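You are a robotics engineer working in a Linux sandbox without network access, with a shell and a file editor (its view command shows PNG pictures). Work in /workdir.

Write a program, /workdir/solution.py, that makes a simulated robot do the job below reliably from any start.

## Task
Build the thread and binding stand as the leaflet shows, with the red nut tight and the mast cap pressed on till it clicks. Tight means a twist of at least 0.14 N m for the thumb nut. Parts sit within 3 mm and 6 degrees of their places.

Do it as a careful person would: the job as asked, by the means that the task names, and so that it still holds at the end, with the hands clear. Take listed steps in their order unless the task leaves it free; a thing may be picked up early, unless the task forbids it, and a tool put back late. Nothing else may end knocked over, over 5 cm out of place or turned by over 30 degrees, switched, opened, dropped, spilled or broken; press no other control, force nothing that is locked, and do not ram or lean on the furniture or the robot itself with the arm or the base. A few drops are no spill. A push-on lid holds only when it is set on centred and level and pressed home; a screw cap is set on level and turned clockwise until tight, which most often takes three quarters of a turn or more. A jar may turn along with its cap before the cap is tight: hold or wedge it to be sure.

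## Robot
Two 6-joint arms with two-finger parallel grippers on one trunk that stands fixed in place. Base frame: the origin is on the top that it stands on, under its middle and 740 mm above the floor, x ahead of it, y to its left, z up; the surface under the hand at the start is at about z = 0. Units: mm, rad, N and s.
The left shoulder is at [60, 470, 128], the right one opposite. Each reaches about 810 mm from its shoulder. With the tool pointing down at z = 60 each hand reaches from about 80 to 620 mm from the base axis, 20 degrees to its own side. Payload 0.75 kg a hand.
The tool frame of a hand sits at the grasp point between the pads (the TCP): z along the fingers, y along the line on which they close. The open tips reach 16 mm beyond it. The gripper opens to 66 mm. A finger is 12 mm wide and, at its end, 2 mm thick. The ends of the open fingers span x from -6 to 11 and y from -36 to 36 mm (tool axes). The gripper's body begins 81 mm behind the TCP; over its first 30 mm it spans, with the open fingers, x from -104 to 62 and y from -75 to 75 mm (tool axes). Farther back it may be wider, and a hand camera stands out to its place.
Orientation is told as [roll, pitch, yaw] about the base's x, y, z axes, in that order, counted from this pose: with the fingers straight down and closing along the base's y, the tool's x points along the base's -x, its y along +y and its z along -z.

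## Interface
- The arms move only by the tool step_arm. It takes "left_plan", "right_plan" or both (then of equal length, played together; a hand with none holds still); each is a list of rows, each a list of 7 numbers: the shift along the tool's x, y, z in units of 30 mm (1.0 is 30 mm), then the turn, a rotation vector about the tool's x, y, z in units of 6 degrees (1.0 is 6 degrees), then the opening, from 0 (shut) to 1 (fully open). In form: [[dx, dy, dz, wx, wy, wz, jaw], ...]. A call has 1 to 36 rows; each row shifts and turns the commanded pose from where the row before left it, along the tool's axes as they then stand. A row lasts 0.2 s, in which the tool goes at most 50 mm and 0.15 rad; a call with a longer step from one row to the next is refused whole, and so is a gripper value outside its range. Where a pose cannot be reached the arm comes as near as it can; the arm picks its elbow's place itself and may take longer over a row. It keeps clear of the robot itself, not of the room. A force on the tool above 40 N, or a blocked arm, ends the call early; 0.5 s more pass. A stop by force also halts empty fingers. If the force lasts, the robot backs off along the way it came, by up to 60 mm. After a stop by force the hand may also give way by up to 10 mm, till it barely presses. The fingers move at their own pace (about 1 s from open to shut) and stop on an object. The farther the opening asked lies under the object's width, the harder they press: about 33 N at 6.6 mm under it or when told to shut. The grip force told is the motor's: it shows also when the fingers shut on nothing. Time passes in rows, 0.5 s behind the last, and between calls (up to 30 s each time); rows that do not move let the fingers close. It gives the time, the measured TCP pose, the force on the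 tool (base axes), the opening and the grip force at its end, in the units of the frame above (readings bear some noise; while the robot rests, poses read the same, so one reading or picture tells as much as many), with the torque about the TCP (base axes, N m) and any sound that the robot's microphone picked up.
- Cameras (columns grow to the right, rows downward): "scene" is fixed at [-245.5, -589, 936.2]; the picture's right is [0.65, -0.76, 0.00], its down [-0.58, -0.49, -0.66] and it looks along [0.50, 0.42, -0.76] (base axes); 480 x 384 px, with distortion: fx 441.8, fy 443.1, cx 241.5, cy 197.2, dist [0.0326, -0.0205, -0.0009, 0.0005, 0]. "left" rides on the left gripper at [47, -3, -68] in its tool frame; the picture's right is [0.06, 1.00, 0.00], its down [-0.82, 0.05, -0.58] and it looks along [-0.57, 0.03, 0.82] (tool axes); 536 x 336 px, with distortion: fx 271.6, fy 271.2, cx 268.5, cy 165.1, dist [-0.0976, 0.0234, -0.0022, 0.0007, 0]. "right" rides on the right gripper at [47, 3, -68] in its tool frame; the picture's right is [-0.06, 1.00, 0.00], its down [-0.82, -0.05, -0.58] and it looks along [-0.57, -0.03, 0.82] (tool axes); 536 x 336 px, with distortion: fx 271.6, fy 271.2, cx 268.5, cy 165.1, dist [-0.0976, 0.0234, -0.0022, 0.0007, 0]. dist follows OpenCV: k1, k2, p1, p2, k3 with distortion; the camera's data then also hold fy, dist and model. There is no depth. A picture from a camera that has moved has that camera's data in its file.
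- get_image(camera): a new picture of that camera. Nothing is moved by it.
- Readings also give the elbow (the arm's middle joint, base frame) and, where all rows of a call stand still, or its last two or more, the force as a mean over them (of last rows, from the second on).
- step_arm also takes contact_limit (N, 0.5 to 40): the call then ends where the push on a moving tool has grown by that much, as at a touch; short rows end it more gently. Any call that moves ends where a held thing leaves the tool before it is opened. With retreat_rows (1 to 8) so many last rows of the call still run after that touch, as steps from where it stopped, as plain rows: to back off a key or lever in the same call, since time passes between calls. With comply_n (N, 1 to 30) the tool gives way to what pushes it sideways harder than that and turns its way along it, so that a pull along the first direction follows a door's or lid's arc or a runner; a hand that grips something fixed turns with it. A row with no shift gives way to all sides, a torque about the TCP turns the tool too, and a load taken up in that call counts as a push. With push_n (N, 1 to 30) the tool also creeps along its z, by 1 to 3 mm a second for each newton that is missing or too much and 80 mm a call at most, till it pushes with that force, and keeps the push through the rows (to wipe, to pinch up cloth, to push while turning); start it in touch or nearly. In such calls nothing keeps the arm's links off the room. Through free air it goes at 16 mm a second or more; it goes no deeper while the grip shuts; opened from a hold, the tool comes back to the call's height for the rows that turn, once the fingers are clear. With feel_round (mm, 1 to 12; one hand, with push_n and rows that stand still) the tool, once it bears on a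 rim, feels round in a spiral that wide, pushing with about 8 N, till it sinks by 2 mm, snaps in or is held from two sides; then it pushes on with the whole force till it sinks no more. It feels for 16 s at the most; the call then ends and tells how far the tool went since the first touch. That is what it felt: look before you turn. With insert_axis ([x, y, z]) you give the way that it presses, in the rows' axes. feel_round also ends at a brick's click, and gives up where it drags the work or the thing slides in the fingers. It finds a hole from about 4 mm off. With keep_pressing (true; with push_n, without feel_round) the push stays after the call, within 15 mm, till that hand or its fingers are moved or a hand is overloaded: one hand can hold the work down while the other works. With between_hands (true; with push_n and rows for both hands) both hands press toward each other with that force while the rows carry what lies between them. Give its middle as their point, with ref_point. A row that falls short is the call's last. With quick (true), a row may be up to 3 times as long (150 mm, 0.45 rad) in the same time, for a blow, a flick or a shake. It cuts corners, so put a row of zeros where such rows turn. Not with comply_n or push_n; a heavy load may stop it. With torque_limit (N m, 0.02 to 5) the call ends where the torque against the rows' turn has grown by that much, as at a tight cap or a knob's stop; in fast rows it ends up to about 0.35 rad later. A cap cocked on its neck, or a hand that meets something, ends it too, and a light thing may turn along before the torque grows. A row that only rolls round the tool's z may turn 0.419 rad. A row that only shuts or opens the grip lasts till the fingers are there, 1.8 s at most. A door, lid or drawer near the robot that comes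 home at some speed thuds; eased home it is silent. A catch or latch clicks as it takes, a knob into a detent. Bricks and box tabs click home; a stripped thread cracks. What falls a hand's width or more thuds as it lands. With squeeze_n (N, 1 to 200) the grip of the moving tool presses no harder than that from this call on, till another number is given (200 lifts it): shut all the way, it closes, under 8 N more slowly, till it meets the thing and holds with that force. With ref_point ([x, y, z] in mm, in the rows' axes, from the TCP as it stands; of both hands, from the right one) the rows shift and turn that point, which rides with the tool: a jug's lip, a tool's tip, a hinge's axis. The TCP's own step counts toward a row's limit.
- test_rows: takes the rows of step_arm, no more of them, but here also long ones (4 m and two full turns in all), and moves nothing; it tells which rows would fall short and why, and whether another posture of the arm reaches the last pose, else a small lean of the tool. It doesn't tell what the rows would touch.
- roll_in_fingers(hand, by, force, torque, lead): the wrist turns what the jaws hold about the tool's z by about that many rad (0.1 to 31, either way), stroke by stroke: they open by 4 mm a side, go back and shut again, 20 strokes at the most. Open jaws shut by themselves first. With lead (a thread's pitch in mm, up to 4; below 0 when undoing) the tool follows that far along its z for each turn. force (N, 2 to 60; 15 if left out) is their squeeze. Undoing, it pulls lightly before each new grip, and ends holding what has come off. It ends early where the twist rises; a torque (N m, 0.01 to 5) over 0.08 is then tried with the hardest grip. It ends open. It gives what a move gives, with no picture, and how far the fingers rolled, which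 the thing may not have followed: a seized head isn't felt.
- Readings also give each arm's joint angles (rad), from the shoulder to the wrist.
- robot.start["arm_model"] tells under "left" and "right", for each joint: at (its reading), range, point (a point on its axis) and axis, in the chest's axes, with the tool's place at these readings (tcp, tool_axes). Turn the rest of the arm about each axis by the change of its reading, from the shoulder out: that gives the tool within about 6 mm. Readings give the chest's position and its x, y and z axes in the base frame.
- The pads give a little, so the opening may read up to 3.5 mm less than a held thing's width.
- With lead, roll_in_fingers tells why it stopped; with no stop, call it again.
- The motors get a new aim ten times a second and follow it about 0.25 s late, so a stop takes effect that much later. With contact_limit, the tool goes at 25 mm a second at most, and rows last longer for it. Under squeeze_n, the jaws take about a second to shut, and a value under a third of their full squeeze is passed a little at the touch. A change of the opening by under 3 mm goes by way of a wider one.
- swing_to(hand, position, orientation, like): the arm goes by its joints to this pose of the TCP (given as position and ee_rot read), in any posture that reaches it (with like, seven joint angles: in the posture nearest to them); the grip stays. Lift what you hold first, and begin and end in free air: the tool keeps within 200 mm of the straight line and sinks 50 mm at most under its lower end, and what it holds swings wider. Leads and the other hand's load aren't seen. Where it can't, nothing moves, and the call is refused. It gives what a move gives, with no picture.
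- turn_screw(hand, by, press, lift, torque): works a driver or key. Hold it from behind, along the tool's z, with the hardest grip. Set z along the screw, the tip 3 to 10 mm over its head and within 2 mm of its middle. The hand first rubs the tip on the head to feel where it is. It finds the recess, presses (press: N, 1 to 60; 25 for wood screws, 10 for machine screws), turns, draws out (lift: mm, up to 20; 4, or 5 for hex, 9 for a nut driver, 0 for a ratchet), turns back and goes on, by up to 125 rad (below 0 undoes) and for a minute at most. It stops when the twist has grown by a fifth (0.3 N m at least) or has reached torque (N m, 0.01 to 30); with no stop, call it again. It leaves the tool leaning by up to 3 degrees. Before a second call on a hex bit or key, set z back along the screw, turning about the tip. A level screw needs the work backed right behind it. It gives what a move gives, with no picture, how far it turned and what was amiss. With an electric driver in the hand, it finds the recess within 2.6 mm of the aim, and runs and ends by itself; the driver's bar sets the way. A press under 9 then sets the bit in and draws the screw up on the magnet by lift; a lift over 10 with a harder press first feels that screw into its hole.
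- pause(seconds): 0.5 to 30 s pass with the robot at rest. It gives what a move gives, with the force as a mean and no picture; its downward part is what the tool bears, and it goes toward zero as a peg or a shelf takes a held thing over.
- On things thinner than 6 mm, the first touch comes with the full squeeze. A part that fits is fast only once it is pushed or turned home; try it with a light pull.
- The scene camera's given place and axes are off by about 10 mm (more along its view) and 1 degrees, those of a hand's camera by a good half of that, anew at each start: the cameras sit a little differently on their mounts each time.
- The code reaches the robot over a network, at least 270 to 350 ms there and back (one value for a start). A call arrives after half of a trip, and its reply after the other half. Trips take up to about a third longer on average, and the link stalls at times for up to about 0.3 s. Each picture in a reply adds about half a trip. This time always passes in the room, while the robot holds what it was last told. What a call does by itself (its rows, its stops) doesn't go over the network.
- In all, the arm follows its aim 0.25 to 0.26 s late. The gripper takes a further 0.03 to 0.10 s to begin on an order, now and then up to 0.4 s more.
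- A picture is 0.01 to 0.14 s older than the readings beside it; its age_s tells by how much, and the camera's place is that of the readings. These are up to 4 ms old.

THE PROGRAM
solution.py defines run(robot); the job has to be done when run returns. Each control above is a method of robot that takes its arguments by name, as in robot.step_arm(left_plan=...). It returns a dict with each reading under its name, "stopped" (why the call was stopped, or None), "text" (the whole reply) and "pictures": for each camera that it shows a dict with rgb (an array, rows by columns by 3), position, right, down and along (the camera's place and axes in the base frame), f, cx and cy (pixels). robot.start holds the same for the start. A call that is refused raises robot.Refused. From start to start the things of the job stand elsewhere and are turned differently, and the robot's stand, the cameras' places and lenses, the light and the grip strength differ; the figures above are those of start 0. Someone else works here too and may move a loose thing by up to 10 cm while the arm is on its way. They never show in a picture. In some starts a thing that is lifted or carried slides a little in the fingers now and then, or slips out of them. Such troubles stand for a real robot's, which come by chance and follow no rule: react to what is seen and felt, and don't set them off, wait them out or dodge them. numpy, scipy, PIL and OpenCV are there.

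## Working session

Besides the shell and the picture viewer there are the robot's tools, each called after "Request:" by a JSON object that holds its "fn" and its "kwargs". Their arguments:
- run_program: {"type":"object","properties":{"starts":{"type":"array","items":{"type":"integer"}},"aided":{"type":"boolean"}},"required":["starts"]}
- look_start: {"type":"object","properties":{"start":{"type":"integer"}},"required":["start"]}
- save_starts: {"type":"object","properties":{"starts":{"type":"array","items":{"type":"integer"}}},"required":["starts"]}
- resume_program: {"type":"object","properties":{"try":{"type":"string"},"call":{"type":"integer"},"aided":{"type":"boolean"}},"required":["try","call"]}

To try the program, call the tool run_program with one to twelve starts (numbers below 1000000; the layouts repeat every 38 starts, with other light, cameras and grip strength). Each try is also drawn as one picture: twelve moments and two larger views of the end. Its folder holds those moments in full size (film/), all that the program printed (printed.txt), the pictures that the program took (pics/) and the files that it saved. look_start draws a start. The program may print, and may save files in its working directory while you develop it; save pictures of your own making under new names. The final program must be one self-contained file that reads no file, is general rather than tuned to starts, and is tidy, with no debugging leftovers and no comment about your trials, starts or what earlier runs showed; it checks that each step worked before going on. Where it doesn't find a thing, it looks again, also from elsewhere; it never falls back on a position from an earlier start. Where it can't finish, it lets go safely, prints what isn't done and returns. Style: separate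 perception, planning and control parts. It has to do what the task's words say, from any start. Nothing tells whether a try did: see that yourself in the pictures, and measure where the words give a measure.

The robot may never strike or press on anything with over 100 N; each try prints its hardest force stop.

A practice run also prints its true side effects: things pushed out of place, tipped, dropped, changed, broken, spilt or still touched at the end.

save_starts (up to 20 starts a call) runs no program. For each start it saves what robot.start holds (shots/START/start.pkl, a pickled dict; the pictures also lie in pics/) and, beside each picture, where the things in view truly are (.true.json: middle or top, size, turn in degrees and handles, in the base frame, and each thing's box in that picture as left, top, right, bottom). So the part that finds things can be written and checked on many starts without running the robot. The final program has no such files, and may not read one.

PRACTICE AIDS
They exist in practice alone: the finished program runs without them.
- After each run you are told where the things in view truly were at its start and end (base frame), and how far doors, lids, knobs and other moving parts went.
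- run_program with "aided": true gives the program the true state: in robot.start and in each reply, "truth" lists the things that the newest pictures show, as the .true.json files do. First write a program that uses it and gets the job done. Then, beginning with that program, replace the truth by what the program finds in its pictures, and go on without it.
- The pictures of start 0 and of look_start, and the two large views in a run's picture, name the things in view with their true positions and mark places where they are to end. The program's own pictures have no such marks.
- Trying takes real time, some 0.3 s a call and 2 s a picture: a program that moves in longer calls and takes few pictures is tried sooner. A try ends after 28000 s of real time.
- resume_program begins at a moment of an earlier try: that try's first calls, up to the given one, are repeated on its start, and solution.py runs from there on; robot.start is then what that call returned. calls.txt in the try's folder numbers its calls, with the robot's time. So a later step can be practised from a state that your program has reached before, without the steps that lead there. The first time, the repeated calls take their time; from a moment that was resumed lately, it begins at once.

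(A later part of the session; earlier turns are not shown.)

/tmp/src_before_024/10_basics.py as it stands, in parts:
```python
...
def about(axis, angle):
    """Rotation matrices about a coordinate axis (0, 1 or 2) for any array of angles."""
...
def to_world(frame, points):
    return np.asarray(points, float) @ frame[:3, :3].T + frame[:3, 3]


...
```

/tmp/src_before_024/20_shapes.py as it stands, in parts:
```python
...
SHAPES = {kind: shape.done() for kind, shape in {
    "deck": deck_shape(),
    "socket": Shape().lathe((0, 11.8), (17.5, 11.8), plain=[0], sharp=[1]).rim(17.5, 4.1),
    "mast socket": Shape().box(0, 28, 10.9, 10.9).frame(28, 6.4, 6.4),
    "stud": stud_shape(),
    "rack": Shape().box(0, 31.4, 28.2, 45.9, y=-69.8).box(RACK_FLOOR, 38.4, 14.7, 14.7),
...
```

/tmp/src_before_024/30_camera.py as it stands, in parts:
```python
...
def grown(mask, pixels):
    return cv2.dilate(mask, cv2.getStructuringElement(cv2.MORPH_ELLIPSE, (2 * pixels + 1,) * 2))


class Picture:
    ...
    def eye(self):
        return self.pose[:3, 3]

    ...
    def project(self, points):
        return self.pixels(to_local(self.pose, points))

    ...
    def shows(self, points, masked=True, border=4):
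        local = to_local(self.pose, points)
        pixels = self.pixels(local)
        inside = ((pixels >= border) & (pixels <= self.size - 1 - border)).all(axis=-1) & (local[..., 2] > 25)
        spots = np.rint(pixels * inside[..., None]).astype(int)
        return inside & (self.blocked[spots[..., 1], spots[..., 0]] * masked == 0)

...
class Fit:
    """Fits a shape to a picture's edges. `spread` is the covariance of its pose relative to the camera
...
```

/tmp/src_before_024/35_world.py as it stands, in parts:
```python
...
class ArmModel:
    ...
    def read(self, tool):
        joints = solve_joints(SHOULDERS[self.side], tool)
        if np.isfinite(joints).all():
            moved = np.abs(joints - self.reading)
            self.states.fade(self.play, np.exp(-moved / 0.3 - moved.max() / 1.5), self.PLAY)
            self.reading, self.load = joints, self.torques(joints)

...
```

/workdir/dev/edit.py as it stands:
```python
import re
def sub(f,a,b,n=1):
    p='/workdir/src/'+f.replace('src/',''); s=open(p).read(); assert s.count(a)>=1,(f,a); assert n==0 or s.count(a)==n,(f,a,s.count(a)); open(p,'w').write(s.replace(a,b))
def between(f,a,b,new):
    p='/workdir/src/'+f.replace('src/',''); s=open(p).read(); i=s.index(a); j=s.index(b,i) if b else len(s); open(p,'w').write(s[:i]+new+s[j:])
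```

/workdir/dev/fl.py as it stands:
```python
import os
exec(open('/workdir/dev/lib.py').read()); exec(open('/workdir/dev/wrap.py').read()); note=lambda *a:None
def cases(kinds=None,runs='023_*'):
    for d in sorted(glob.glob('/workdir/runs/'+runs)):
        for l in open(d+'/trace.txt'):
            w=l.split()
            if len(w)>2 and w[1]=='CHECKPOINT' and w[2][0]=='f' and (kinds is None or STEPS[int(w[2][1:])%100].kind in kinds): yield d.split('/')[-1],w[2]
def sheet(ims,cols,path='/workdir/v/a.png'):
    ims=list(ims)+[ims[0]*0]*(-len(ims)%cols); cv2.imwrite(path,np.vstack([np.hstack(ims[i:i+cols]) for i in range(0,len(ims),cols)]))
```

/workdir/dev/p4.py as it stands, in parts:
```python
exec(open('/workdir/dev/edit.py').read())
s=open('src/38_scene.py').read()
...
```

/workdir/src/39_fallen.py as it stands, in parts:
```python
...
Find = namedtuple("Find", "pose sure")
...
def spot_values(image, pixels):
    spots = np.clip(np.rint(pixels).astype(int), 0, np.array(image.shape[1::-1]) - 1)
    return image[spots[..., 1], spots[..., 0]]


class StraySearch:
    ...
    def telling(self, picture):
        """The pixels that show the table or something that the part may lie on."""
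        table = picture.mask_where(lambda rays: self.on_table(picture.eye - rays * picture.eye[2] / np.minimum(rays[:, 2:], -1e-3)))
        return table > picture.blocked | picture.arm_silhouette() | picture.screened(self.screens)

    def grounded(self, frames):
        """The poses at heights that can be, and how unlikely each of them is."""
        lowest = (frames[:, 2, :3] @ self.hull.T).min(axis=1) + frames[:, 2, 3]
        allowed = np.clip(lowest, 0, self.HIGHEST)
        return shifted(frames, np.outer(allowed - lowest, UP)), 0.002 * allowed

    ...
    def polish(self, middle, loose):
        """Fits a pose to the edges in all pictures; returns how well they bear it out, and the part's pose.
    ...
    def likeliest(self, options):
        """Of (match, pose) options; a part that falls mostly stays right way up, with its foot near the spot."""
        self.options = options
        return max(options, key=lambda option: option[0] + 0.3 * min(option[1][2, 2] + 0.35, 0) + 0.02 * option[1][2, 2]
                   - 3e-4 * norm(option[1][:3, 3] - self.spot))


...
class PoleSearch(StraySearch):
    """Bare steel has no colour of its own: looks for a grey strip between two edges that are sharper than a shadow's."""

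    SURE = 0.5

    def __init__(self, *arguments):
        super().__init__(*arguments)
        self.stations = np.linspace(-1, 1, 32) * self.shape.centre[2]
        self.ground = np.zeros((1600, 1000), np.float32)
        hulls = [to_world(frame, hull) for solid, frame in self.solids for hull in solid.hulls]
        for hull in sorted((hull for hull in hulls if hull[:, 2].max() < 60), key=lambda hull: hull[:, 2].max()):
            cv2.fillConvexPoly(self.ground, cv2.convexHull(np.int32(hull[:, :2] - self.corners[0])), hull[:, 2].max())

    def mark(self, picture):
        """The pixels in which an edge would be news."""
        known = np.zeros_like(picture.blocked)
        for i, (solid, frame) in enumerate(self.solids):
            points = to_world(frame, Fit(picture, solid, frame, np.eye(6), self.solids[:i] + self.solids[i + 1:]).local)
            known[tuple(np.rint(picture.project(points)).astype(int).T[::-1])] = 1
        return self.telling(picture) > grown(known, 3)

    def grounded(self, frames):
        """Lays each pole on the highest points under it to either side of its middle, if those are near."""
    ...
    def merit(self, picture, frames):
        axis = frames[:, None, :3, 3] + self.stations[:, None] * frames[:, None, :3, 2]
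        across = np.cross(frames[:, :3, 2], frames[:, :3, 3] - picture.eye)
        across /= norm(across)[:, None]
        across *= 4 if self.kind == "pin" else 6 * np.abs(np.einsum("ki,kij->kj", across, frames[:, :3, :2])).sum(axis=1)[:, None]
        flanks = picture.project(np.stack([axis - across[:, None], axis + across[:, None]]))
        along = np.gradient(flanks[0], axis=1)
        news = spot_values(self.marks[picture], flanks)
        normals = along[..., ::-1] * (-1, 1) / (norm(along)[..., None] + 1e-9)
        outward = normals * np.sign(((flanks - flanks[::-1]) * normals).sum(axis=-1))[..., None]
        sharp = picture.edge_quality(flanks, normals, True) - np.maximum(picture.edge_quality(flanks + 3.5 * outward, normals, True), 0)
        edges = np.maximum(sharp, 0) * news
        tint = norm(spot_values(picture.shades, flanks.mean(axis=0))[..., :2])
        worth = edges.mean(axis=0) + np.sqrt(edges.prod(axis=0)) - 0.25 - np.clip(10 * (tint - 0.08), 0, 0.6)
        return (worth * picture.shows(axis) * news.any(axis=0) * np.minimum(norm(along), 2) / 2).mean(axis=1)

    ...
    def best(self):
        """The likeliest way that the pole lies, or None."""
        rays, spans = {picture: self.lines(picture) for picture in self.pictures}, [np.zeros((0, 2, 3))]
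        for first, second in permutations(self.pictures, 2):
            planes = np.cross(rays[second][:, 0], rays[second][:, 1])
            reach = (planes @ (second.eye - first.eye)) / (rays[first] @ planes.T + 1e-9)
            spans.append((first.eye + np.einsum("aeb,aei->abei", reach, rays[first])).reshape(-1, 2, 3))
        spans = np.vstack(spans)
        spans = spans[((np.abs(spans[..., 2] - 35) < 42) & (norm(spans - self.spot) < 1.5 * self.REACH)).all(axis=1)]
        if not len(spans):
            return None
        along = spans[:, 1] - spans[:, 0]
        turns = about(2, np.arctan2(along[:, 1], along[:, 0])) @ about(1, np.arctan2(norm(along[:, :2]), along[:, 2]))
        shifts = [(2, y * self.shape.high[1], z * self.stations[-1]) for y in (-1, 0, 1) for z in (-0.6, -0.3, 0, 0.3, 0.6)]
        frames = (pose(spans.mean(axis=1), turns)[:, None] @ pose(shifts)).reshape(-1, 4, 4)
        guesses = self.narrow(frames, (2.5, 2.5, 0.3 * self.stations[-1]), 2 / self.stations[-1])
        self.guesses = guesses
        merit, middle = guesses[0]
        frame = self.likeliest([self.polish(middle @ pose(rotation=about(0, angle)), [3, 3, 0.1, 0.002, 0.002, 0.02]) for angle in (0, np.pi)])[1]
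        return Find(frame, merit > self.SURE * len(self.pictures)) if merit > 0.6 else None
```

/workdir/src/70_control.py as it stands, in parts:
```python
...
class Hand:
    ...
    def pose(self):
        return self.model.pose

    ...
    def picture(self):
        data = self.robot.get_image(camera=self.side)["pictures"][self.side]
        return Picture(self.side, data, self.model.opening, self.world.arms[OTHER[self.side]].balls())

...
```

```bash
cd /workdir; export OMP_NUM_THREADS=1 OPENBLAS_NUM_THREADS=1; cat > /tmp/ed1.py <<'E'
exec(open('/workdir/dev/edit.py').read())
f='src/39_fallen.py'
between(f,'''        """The pixels in which an edge would be news."""''','''    def grounded(self, frames):
        """Lays''','''        """The pixels in which an edge would be news: those away from known edges and the shadows at their feet."""
        known = np.zeros_like(picture.blocked)
        for i, (solid, frame) in enumerate(self.solids):
            points = to_world(frame, Fit(picture, solid, frame, np.eye(6), self.solids[:i] + self.solids[i + 1:]).local)
            for pixel, height in zip(np.rint(picture.project(points)).astype(int).tolist(), points[:, 2]):
                cv2.circle(known, pixel, 8 if height < 5 and solid is SHAPES["deck"] else 3, 1, -1)
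        return self.telling(picture) > known

''')
between(f,'''        merit, middle = guesses[0]
        frame = self.likeliest([self.polish(middle @ pose(rotation=about(0, angle))''',None,'''        if guesses[0][0] < 0.5:
            return None
        options = []
        for merit, middle in guesses:
            for angle in (0, np.pi):
                match, frame = self.polish(middle @ pose(rotation=about(0, angle)), [3, 3, 0.1, 0.002, 0.002, 0.02])
                options.append((match + 0.5 * merit / len(self.pictures), frame))
        match, frame = self.likeliest(options)
        return Find(frame, match > self.SURE)
''')
sub(f,"    SURE = 0.5\n","    SURE = 0.62\n")
E
python /tmp/ed1.py; (M=1 N=1 COLS=4 python dev/f3.py pin,mast > /tmp/a.txt &  RUNS='023_*' M=1 N=1 COLS=4 OUT=b python dev/f3.py pin,mast > /tmp/b.txt; wait); cat /tmp/a.txt /tmp/b.txt
```

```text
start23 f100 pin 3 -> (True, array([304.,  66.,  19.]), array([-0.89,  0.45, -0.  ])) [1.06 1.04 0.57] [0.74 0.73 0.73] 12.5
start25 f116 mast 3 -> (True, array([274.,  82.,  21.]), array([-0.92,  0.4 ,  0.  ])) [1.47 1.47 1.06] [0.89 0.89 0.83] 14.7
start25 f600 pin 3 -> (True, array([332.,  59.,  19.]), array([ 1.  , -0.05,  0.  ])) [1.29 1.11 1.03] [0.67 0.67 0.53] 12.6
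start25 f700 pin 3 -> (True, array([365., -27.,   4.]), array([-0.01,  1.  , -0.  ])) [1.66 1.6  1.46] [0.73 0.71 0.71] 9.7
start26 f116 mast 3 -> (True, array([321., 170.,  21.]), array([-0.94, -0.33,  0.  ])) [1.64 1.59 1.15] [0.94 0.93 0.91] 17.0
start26 f216 mast 3 -> (True, array([311., 167.,  21.]), array([-0.94, -0.33,  0.  ])) [0.58 0.57 0.37] [0.71 0.7  0.61] 11.8
start26 f600 pin 3 -> (True, array([340., 172.,  19.]), array([-0.94, -0.34, -0.  ])) [1.74 1.74 1.4 ] [0.81 0.8  0.8 ] 8.2
start31 f100 pin 3 -> (True, array([411., 208.,   4.]), array([ 0.73, -0.68, -0.  ])) [0.94 0.92 0.66] [0.63 0.62 0.62] 10.5
start31 f200 pin 3 -> (True, array([405., 213.,   4.]), array([-0.71,  0.71,  0.  ])) [1.55 1.5  1.3 ] [0.7  0.7  0.69] 10.1
start31 f316 mast 3 -> (True, array([334., 241.,   6.]), array([-0.92,  0.39,  0.  ])) [1.14 1.04 0.79] [0.65 0.63 0.61] 13.6
start31 f416 mast 3 -> (True, array([336., 251.,   6.]), array([-0.93,  0.37, -0.  ])) [1.54 1.54 0.96] [0.65 0.65 0.64] 14.3
start32 f100 pin 3 -> (True, array([398., 113.,  30.]), array([0.89, 0.4 , 0.22])) [1.29 1.17 1.16] [0.65 0.65 0.65] 13.7
start33 f500 pin 3 -> (True, array([276.,  92.,  20.]), array([-0.94, -0.05, -0.33])) [1.9  1.89 1.2 ] [0.93 0.93 0.92] 11.5
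start35 f416 mast 3 -> (False, array([405., 243.,  23.]), array([-0.62,  0.77, -0.14])) [0.61 0.6  0.52] [0.57 0.56 0.56] 15.8
start35 f516 mast 3 -> None [0.31 0.29 0.25] [] 9.3
start36 f516 mast 3 -> (False, array([250., 178.,  29.]), array([-0.93,  0.35, -0.13])) [0.6  0.54 0.44] [0.37 0.36 0.35] 16.6
start36 f616 mast 3 -> None [0.21 0.21 0.06] [] 8.8
start36 f716 mast 3 -> None [0.34 0.34 0.21] [] 8.2
start12 f16 mast 2 -> (True, array([314.,  64.,  21.]), array([-0.89, -0.46, -0.  ])) [1.25 1.24 0.81] [0.97 0.96 0.89] 9.1
start16 f0 pin 2 -> (False, array([366., 174.,   4.]), array([-0.87,  0.5 ,  0.  ])) [0.59 0.5  0.5 ] [0.54 0.54 0.54] 6.8
start16 f1 pin 2 -> (True, array([365., 176.,   4.]), array([-0.88,  0.48,  0.  ])) [1.21 0.66 0.66] [0.7  0.7  0.52] 7.1
start16 f16 mast 2 -> (True, array([245., -22.,  21.]), array([-0.93, -0.36, -0.  ])) [0.96 0.95 0.53] [0.82 0.82 0.81] 8.2
start17 f1 pin 2 -> None [0.49 0.31 0.29] [] 4.2
start17 f16 mast 2 -> (True, array([372.,  73.,  29.]), array([0.9 , 0.43, 0.09])) [0.8  0.8  0.46] [0.67 0.67 0.64] 8.3
start18 f0 pin 3 -> (True, array([418.,  20.,  28.]), array([-0.76,  0.62, -0.18])) [1.43 1.4  0.85] [0.73 0.73 0.73] 13.3
start18 f1 pin 2 -> (True, array([419.,  19.,  28.]), array([ 0.78, -0.6 ,  0.19])) [0.75 0.74 0.74] [0.63 0.62 0.6 ] 6.1
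start18 f16 mast 2 -> (False, array([ 468., -117.,    6.]), array([ 0.33, -0.94, -0.  ])) [0.56 0.52 0.5 ] [0.49 0.49 0.46] 7.1
start22 f0 pin 2 -> (True, array([648.,   6.,   4.]), array([ 1.  , -0.02,  0.  ])) [1.32 1.32 1.22] [0.66 0.65 0.64] 5.4
start22 f16 mast 2 -> (True, array([275., -88.,  21.]), array([-0.86, -0.51,  0.  ])) [1.03 1.01 0.84] [0.8  0.8  0.76] 10.1
start28 f0 pin 2 -> (True, array([338.,  60.,  19.]), array([-1.  ,  0.05, -0.  ])) [0.76 0.71 0.45] [0.76 0.76 0.76] 4.9
start28 f1 pin 2 -> (True, array([349., -74.,  28.]), array([ 0.09, -0.98, -0.19])) [1.71 1.69 0.94] [1.06 1.06 0.85] 7.2
start28 f16 mast 2 -> None [0.31 0.31 0.29] [] 4.5
start5 f0 pin 2 -> (True, array([310.,  66.,  19.]), array([-0.92,  0.39, -0.  ])) [0.59 0.56 0.55] [0.71 0.71 0.71] 6.5
start5 f16 mast 2 -> (True, array([385.,  -2.,  21.]), array([-0.3 , -0.95,  0.  ])) [0.87 0.87 0.45] [0.77 0.75 0.67] 9.7
start6 f0 pin 3 -> (True, array([386.,  52.,  19.]), array([ 0.92, -0.39, -0.  ])) [2.29 2.2  1.24] [1.   1.   0.99] 16.4
start6 f1 pin 3 -> (True, array([386.,  52.,  19.]), array([-0.92,  0.39, -0.  ])) [1.73 1.72 1.29] [0.86 0.86 0.86] 12.5
start6 f16 mast 2 -> None [0.22 0.22 0.18] [] 4.3
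start8 f0 pin 2 -> (False, array([376., 174.,  19.]), array([-0.86,  0.5 , -0.  ])) [0.53 0.49 0.48] [0.58 0.58 0.58] 7.0
```

View /workdir/v/b.png

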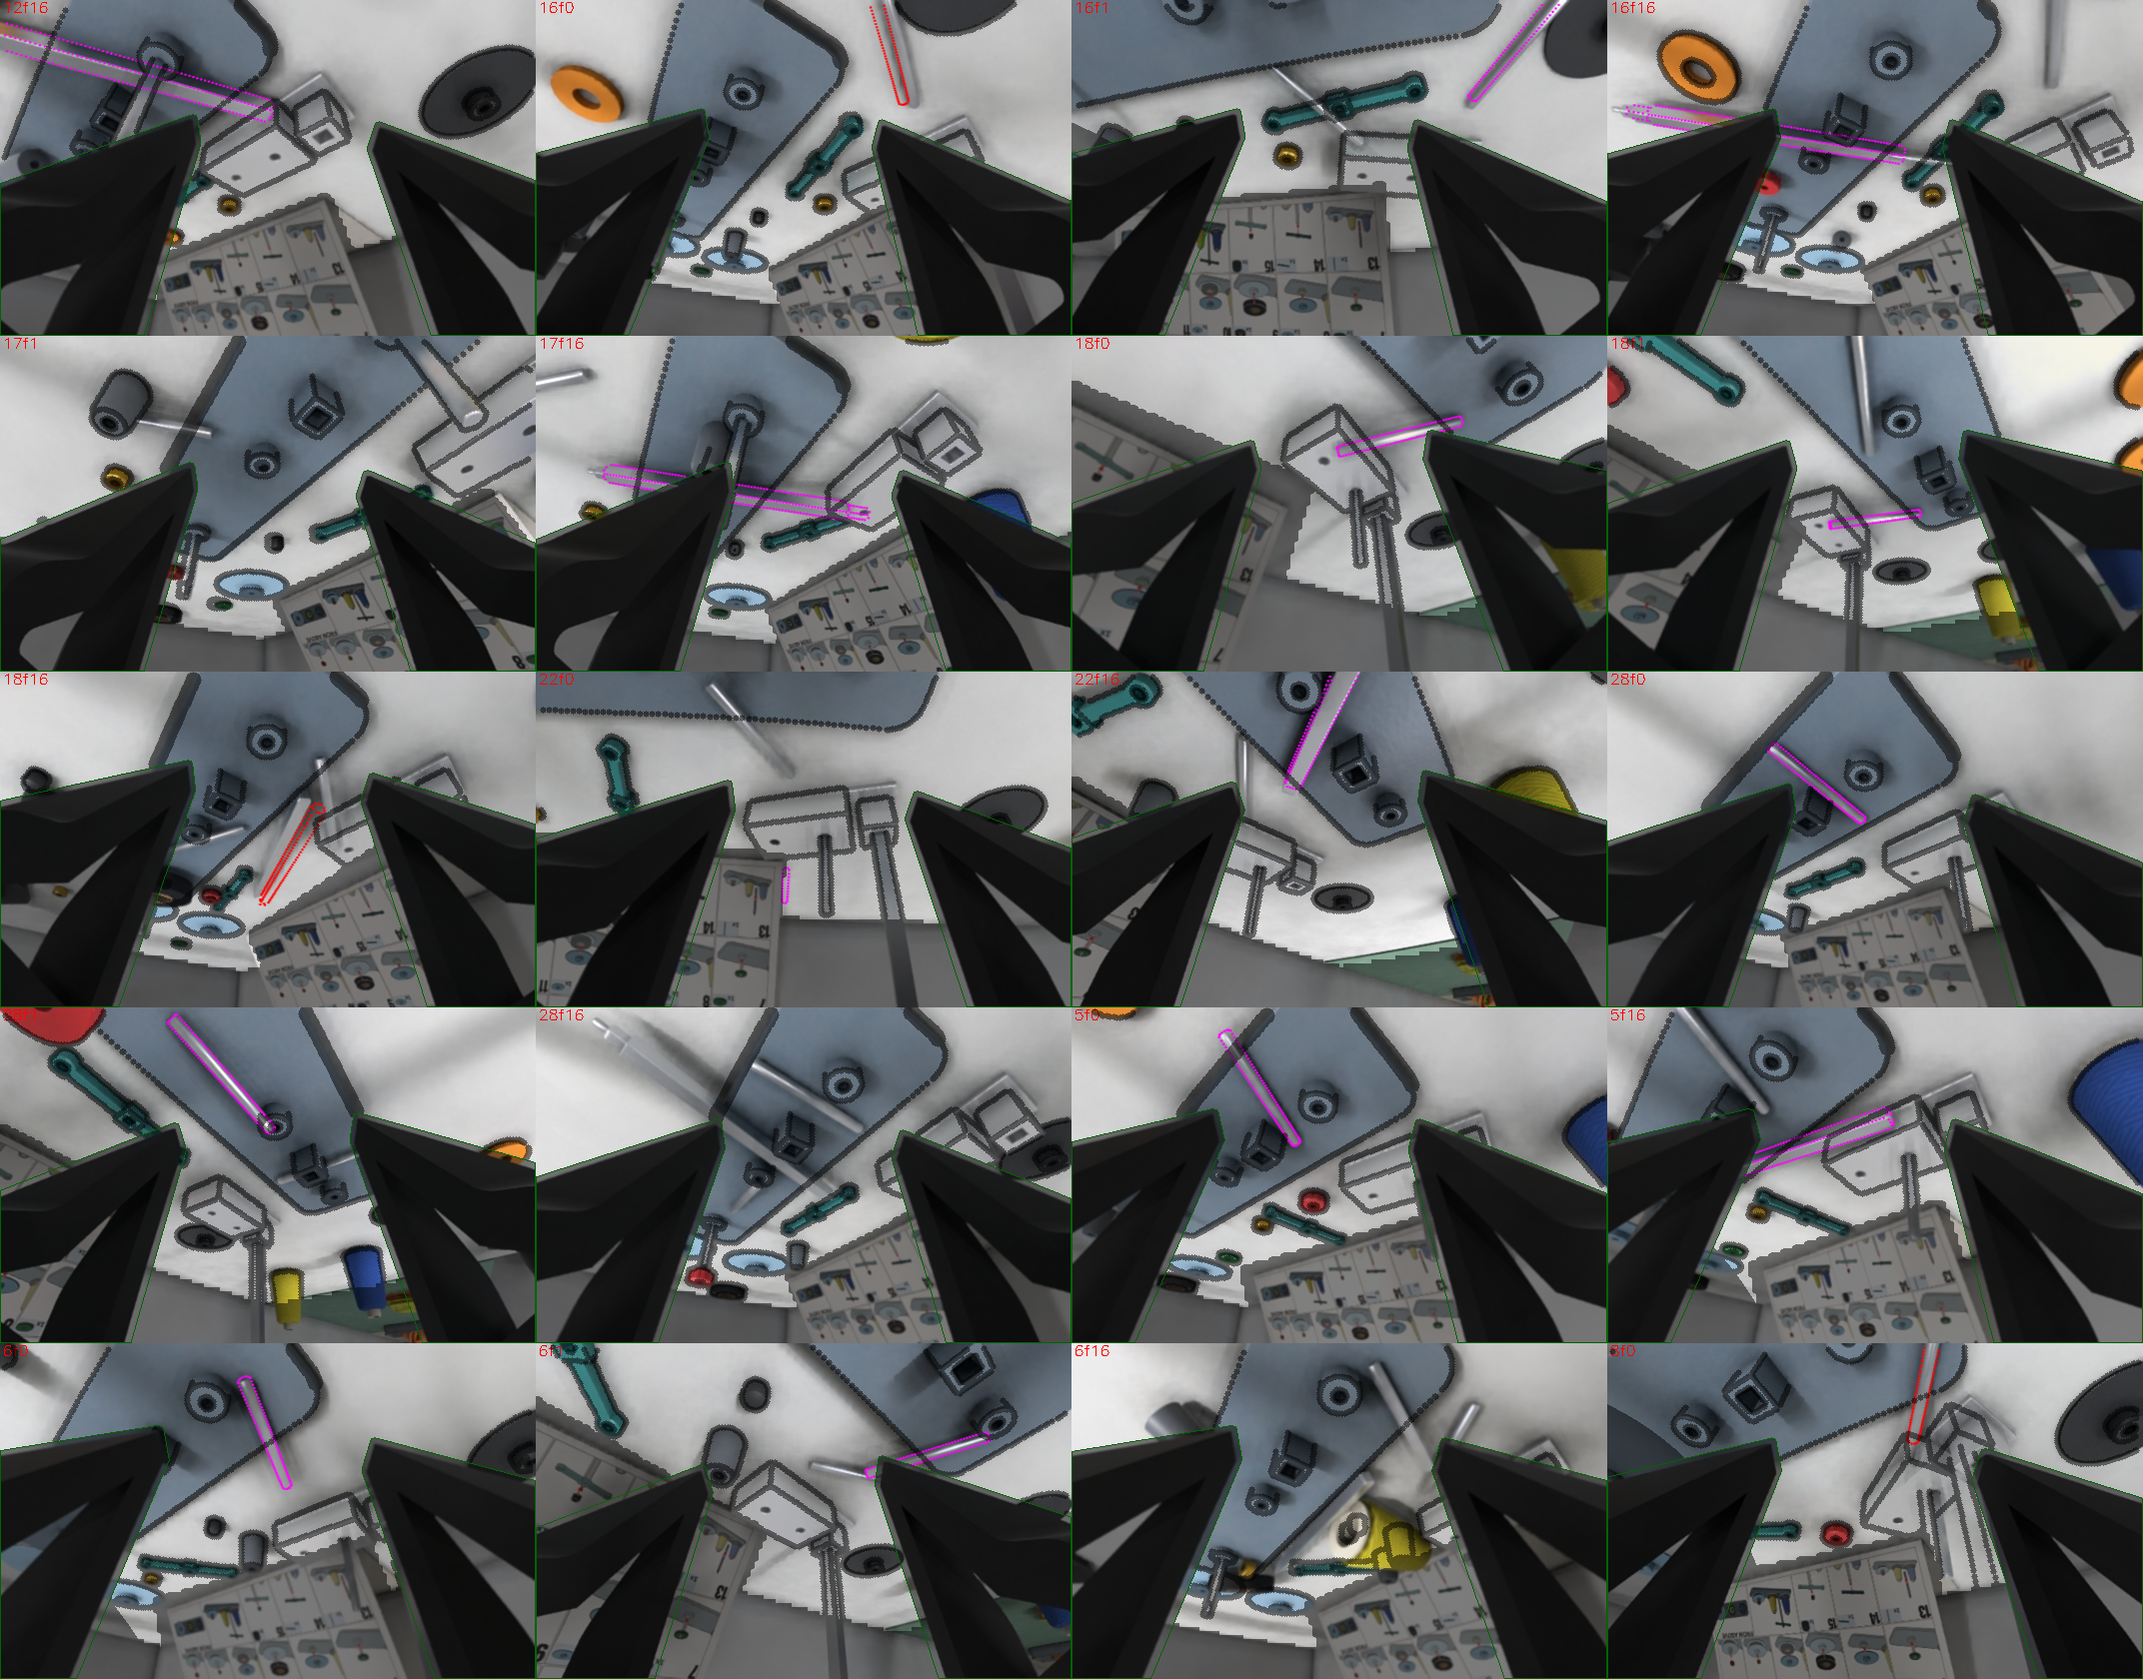

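```bash
cd /workdir; export OMP_NUM_THREADS=1 OPENBLAS_NUM_THREADS=1; M=1 N=3 COLS=3 python dev/f3.py pin,mast 25f700,26f600,31f200
```

```text
start25 f700 pin 3 -> (True, array([365., -27.,   4.]), array([-0.01,  1.  , -0.  ])) [1.66 1.6  1.46] [0.73 0.71 0.71] 12.1
start26 f600 pin 3 -> (True, array([340., 172.,  19.]), array([-0.94, -0.34, -0.  ])) [1.74 1.74 1.4 ] [0.81 0.8  0.8 ] 10.1
start31 f200 pin 3 -> (True, array([405., 213.,   4.]), array([-0.71,  0.71,  0.  ])) [1.55 1.5  1.3 ] [0.7  0.7  0.69] 11.0
```

View /workdir/v/a.png

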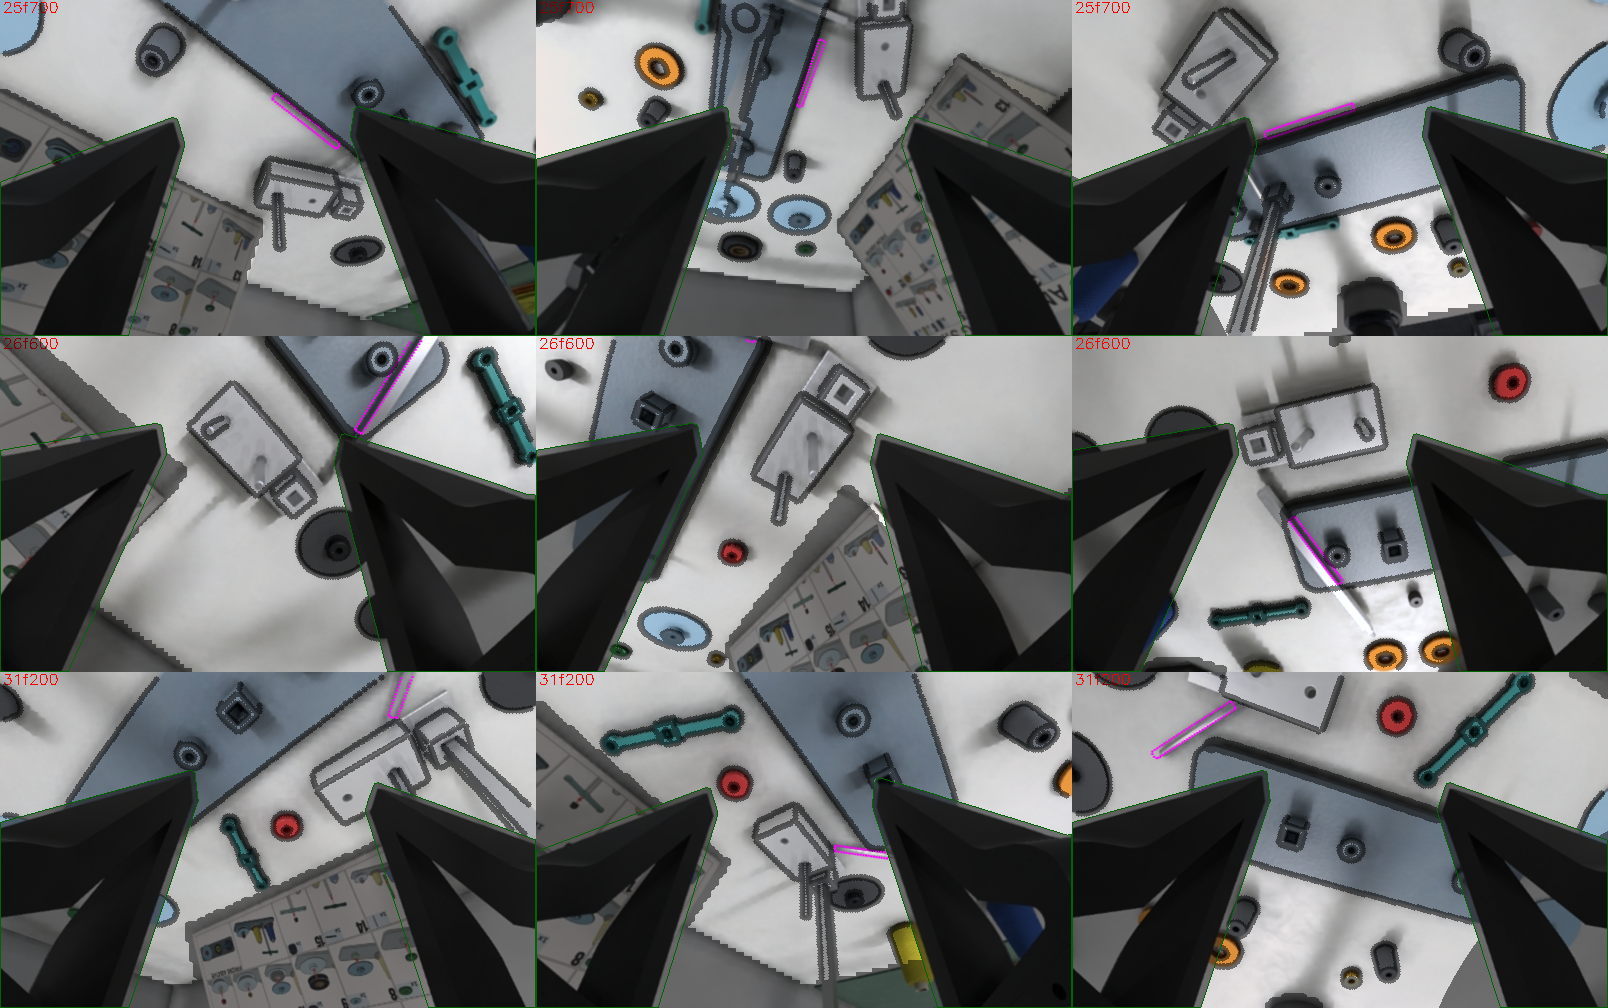

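```bash
cd /workdir; export OMP_NUM_THREADS=1 OPENBLAS_NUM_THREADS=1; cat > /tmp/ed1.py <<'E'
exec(open('/workdir/dev/edit.py').read())
f='src/39_fallen.py'
sub(f,'''hull[:, 2].max())

    def mark''','''hull[:, 2].max())
        self.shaded = grown(self.ground, 15) > 10        # the table beside a solid, whose shadow looks like a pole

    def mark''')
sub(f,'''        return (worth * picture.shows(axis) * news''','''        shaded = (axis[..., 2] < 10) & spot_values(self.shaded, axis[..., :2] - self.corners[0])
        return (worth * picture.shows(axis) * ~shaded * news''')
between(f,'''        """The pixels in which an edge would be news''','''    def grounded(self, frames):
        """Lays''','''        """The pixels in which an edge would be news."""
        known = np.uint8(self.telling(picture) == 0)
        for i, (solid, frame) in enumerate(self.solids):
            points = to_world(frame, Fit(picture, solid, frame, np.eye(6), self.solids[:i] + self.solids[i + 1:]).local)
            known[tuple(np.rint(picture.project(points)).astype(int).T[::-1])] = 1
        return grown(known, 3) == 0

''')
E
python /tmp/ed1.py; (M=1 N=1 COLS=4 python dev/f3.py pin,mast > /tmp/a.txt &  RUNS='023_*' M=1 N=1 COLS=4 OUT=b python dev/f3.py pin,mast > /tmp/b.txt; wait); cat /tmp/a.txt /tmp/b.txt; grep -h -E 'SETBACK|GAVE|CHECKPOINT|stray|=====' runs/024_start2/trace.txt runs/024_start31/trace.txt runs/024_start23/trace.txt | cut -c1-150
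```

```text
start23 f100 pin 3 -> (True, array([304.,  66.,  19.]), array([-0.89,  0.45, -0.  ])) [1.17 1.14 0.68] [0.75 0.75 0.75] 13.3
start25 f116 mast 3 -> (True, array([274.,  82.,  21.]), array([-0.92,  0.4 ,  0.  ])) [1.47 1.44 1.15] [0.89 0.88 0.82] 15.4
start25 f600 pin 3 -> (True, array([332.,  59.,  19.]), array([ 1.  , -0.05,  0.  ])) [1.23 1.15 1.03] [0.68 0.68 0.68] 14.5
start25 f700 pin 3 -> (False, array([362., -27.,  27.]), array([-0.02,  1.  , -0.02])) [0.95 0.89 0.77] [0.56 0.56 0.56] 10.2
start26 f116 mast 3 -> (True, array([321., 170.,  21.]), array([-0.94, -0.33,  0.  ])) [1.69 1.65 1.16] [0.95 0.93 0.92] 17.7
start26 f216 mast 3 -> (True, array([311., 167.,  21.]), array([-0.94, -0.33,  0.  ])) [0.53 0.53 0.39] [0.7  0.62 0.62] 13.2
start26 f600 pin 3 -> (True, array([340., 172.,  19.]), array([-0.94, -0.34, -0.  ])) [1.75 1.75 1.39] [0.81 0.81 0.8 ] 10.4
start31 f100 pin 3 -> (True, array([410., 209.,   4.]), array([ 0.72, -0.69,  0.  ])) [0.92 0.91 0.65] [0.66 0.66 0.6 ] 11.7
start31 f200 pin 3 -> (True, array([409., 209.,   4.]), array([-0.71,  0.71,  0.  ])) [1.2  1.17 0.88] [0.73 0.73 0.69] 11.0
start31 f316 mast 3 -> (True, array([335., 240.,   6.]), array([-0.92,  0.39, -0.  ])) [1.14 1.13 0.85] [0.65 0.64 0.63] 14.4
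start31 f416 mast 3 -> (True, array([331., 253.,   6.]), array([-0.93,  0.37, -0.  ])) [1.54 1.53 0.88] [0.65 0.65 0.63] 16.7
start32 f100 pin 3 -> (True, array([394., 111.,  30.]), array([0.89, 0.4 , 0.21])) [1.31 1.27 1.03] [0.68 0.67 0.67] 14.0
start33 f500 pin 3 -> (True, array([275.,  92.,  20.]), array([-0.94, -0.05, -0.33])) [1.98 1.95 1.39] [0.94 0.94 0.92] 14.7
start35 f416 mast 3 -> (False, array([416., 230.,  25.]), array([-0.62,  0.77, -0.15])) [0.63 0.55 0.53] [0.58 0.57 0.56] 14.4
start35 f516 mast 3 -> None [0.3  0.3  0.26] [] 8.9
start36 f516 mast 3 -> (False, array([258., 177.,  22.]), array([-0.94,  0.34, -0.03])) [0.69 0.65 0.42] [0.46 0.44 0.38] 15.4
start36 f616 mast 3 -> None [0.22 0.22 0.04] [] 9.3
start36 f716 mast 3 -> None [0.33 0.29 0.2 ] [] 9.5
start12 f16 mast 2 -> (True, array([316.,  65.,  21.]), array([-0.89, -0.46, -0.  ])) [1.31 1.31 0.76] [0.98 0.98 0.91] 9.7
start16 f0 pin 2 -> (False, array([367., 173.,   4.]), array([-0.87,  0.5 ,  0.  ])) [0.58 0.51 0.51] [0.54 0.54 0.54] 7.4
start16 f1 pin 2 -> (False, array([389.,  25.,  14.]), array([-0.76, -0.62, -0.21])) [0.89 0.87 0.72] [0.6  0.58 0.55] 7.0
start16 f16 mast 2 -> (True, array([249., -20.,  21.]), array([-0.93, -0.36,  0.  ])) [0.88 0.88 0.56] [0.8 0.8 0.8] 9.2
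start17 f1 pin 2 -> (False, array([256.,   3.,  14.]), array([-0.87, -0.45, -0.21])) [0.53 0.51 0.51] [0.56 0.56 0.56] 8.3
start17 f16 mast 2 -> (True, array([355.,  64.,  27.]), array([-0.9 , -0.44, -0.09])) [0.8  0.79 0.46] [0.71 0.67 0.63] 9.3
start18 f0 pin 3 -> (True, array([418.,  20.,  28.]), array([-0.76,  0.62, -0.18])) [1.53 1.52 0.82] [0.75 0.75 0.75] 16.5
start18 f1 pin 2 -> (False, array([350., -98.,  19.]), array([-0.49, -0.87,  0.  ])) [0.73 0.72 0.69] [0.61 0.61 0.6 ] 5.8
start18 f16 mast 2 -> (False, array([ 468., -117.,    6.]), array([ 0.33, -0.94, -0.  ])) [0.52 0.49 0.46] [0.49 0.48 0.45] 7.1
start22 f0 pin 2 -> (True, array([652.,   6.,   4.]), array([ 1.  , -0.02,  0.  ])) [1.22 1.21 1.14] [0.69 0.67 0.66] 6.2
start22 f16 mast 2 -> (True, array([282., -84.,  21.]), array([-0.86, -0.51,  0.  ])) [1.04 1.03 0.83] [0.85 0.84 0.8 ] 9.2
start28 f0 pin 2 -> (True, array([338.,  60.,  19.]), array([-1.  ,  0.04, -0.  ])) [0.76 0.74 0.38] [0.76 0.76 0.76] 6.1
start28 f1 pin 2 -> (True, array([349., -74.,  29.]), array([ 0.09, -0.98, -0.19])) [1.71 1.68 0.94] [1.07 1.06 1.06] 6.6
start28 f16 mast 2 -> None [0.36 0.35 0.31] [] 5.6
start5 f0 pin 2 -> (True, array([310.,  66.,  19.]), array([-0.92,  0.39, -0.  ])) [0.67 0.65 0.49] [0.74 0.74 0.73] 7.1
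start5 f16 mast 2 -> (True, array([384.,  -6.,  21.]), array([-0.3 , -0.95, -0.  ])) [0.91 0.89 0.51] [0.76 0.75 0.67] 10.0
start6 f0 pin 3 -> (True, array([386.,  52.,  19.]), array([-0.92,  0.39, -0.  ])) [2.23 2.19 1.01] [1.   0.99 0.99] 20.4
start6 f1 pin 3 -> (True, array([386.,  52.,  19.]), array([-0.92,  0.39, -0.  ])) [1.86 1.85 1.28] [0.88 0.88 0.88] 14.4
start6 f16 mast 2 -> None [0.22 0.2  0.18] [] 5.5
start8 f0 pin 2 -> None [0.49 0.47 0.44] [] 5.4
42 CHECKPOINT 0 cpu 52.935
42 ===== 10.0 felt
54 CHECKPOINT d0 cpu 55.271
62 CHECKPOINT f110 cpu 58.799
62 stray felt [ 360.36 -147.01  118.97] (True, array([ 389.54, -195.47,    7.16]), array([-0.01, -0.  ,  1.  ]))
62 SETBACK the felt is out of reach
62 SETBACK the felt is out of reach
62 SETBACK the felt is out of reach
62 SETBACK the felt is out of reach
62 GAVE UP the felt is out of reach
64 ===== 11.0 disc
74 CHECKPOINT d1 cpu 141.734
125 SETBACK the disc is not home
147 SETBACK the disc is not home
170 SETBACK the disc is not home
193 SETBACK the disc is not home
193 GAVE UP the disc is not home
198 ===== 12.0 roll
209 CHECKPOINT d2 cpu 194.388
217 CHECKPOINT f212 cpu 196.972
217 stray roll [ 316.95 -357.51   94.41] (True, array([ 299.73, -377.57,   18.12]), array([-0.12,  0.07,  0.99]))
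257 SETBACK the roll is not home
257 SETBACK the roll is out of reach
257 SETBACK the roll is out of reach
257 SETBACK the roll is out of reach
257 GAVE UP the roll is out of reach
261 ===== 13.0 disc
261 GAVE UP the disc is out of reach
261 ===== 14.0 collar
271 CHECKPOINT d4 cpu 292.377
357 SETBACK the collar is not on the stand
369 CHECKPOINT f314 cpu 320.176
369 stray collar [290.17 -70.65  72.04] (True, array([290.79, -70.65,  45.17]), array([ 0.02, -0.02,  1.  ]))
369 SETBACK the collar is out of reach
369 SETBACK the collar is out of reach
369 SETBACK the collar is out of reach
369 GAVE UP the collar is out of reach
371 ===== 15.0 nut
381 CHECKPOINT d5 cpu 384.404
391 CHECKPOINT f415 cpu 388.649
391 stray nut [291.72 -69.45 133.33] (True, array([327.11, -71.31,  53.69]), array([-0.01, -0.02,  1.  ]))
514 SETBACK the nut is not home
615 SETBACK the nut is not home
722 SETBACK the nut is not home
820 SETBACK the nut is not home
820 GAVE UP the nut is not home
42 CHECKPOINT 0 cpu 49.444
42 ===== 0.0 pin
54 CHECKPOINT d0 cpu 54.775
62 CHECKPOINT f100 cpu 59.725
62 stray pin [341.89 148.48  57.07] (np.True_, array([409.23,  58.96,   3.99]), array([ 0.02, -1.  ,  0.  ]))
72 CHECKPOINT f200 cpu 70.958
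72 stray pin [409.23  58.96   3.99] (np.True_, array([408.45, 109.47,   3.97]), array([-0.01,  1.  , -0.  ]))
100 ===== 16.0 mast
112 CHECKPOINT d1 cpu 92.315
120 CHECKPOINT f316 cpu 97.045
120 stray mast [440.97 169.78  58.11] (np.True_, array([329.82, 253.03,   6.02]), array([-0.93,  0.36, -0.  ]))
128 CHECKPOINT f416 cpu 107.919
128 stray mast [329.82 253.03   6.02] (np.True_, array([335.9 , 250.78,   6.03]), array([-0.93,  0.37, -0.  ]))
157 ===== 17.0 guide
188 CHECKPOINT d2 cpu 135.15
255 ===== 18.0 cap
274 CHECKPOINT d3 cpu 155.654
282 CHECKPOINT f518 cpu 158.097
282 stray cap [ 267.17 -276.43   82.55] (True, array([ 251.99, -294.52,   12.65]), array([-0.21,  0.98, -0.01]))
282 SETBACK the cap is out of reach
282 SETBACK the cap is out of reach
282 SETBACK the cap is out of reach
282 SETBACK the cap is out of reach
282 GAVE UP the cap is out of reach
284 ===== 1.0 pin
284 GAVE UP the pin is out of reach
42 CHECKPOINT 0 cpu 49.327
42 ===== 0.0 pin
54 CHECKPOINT d0 cpu 54.081
64 CHECKPOINT f100 cpu 58.509
64 stray pin [323.78  98.23  55.83] (np.True_, array([303.95,  66.11,  19.03]), array([-0.89,  0.45, -0.  ]))
118 ===== 1.0 pin
118 GAVE UP the pin is out of reach
```

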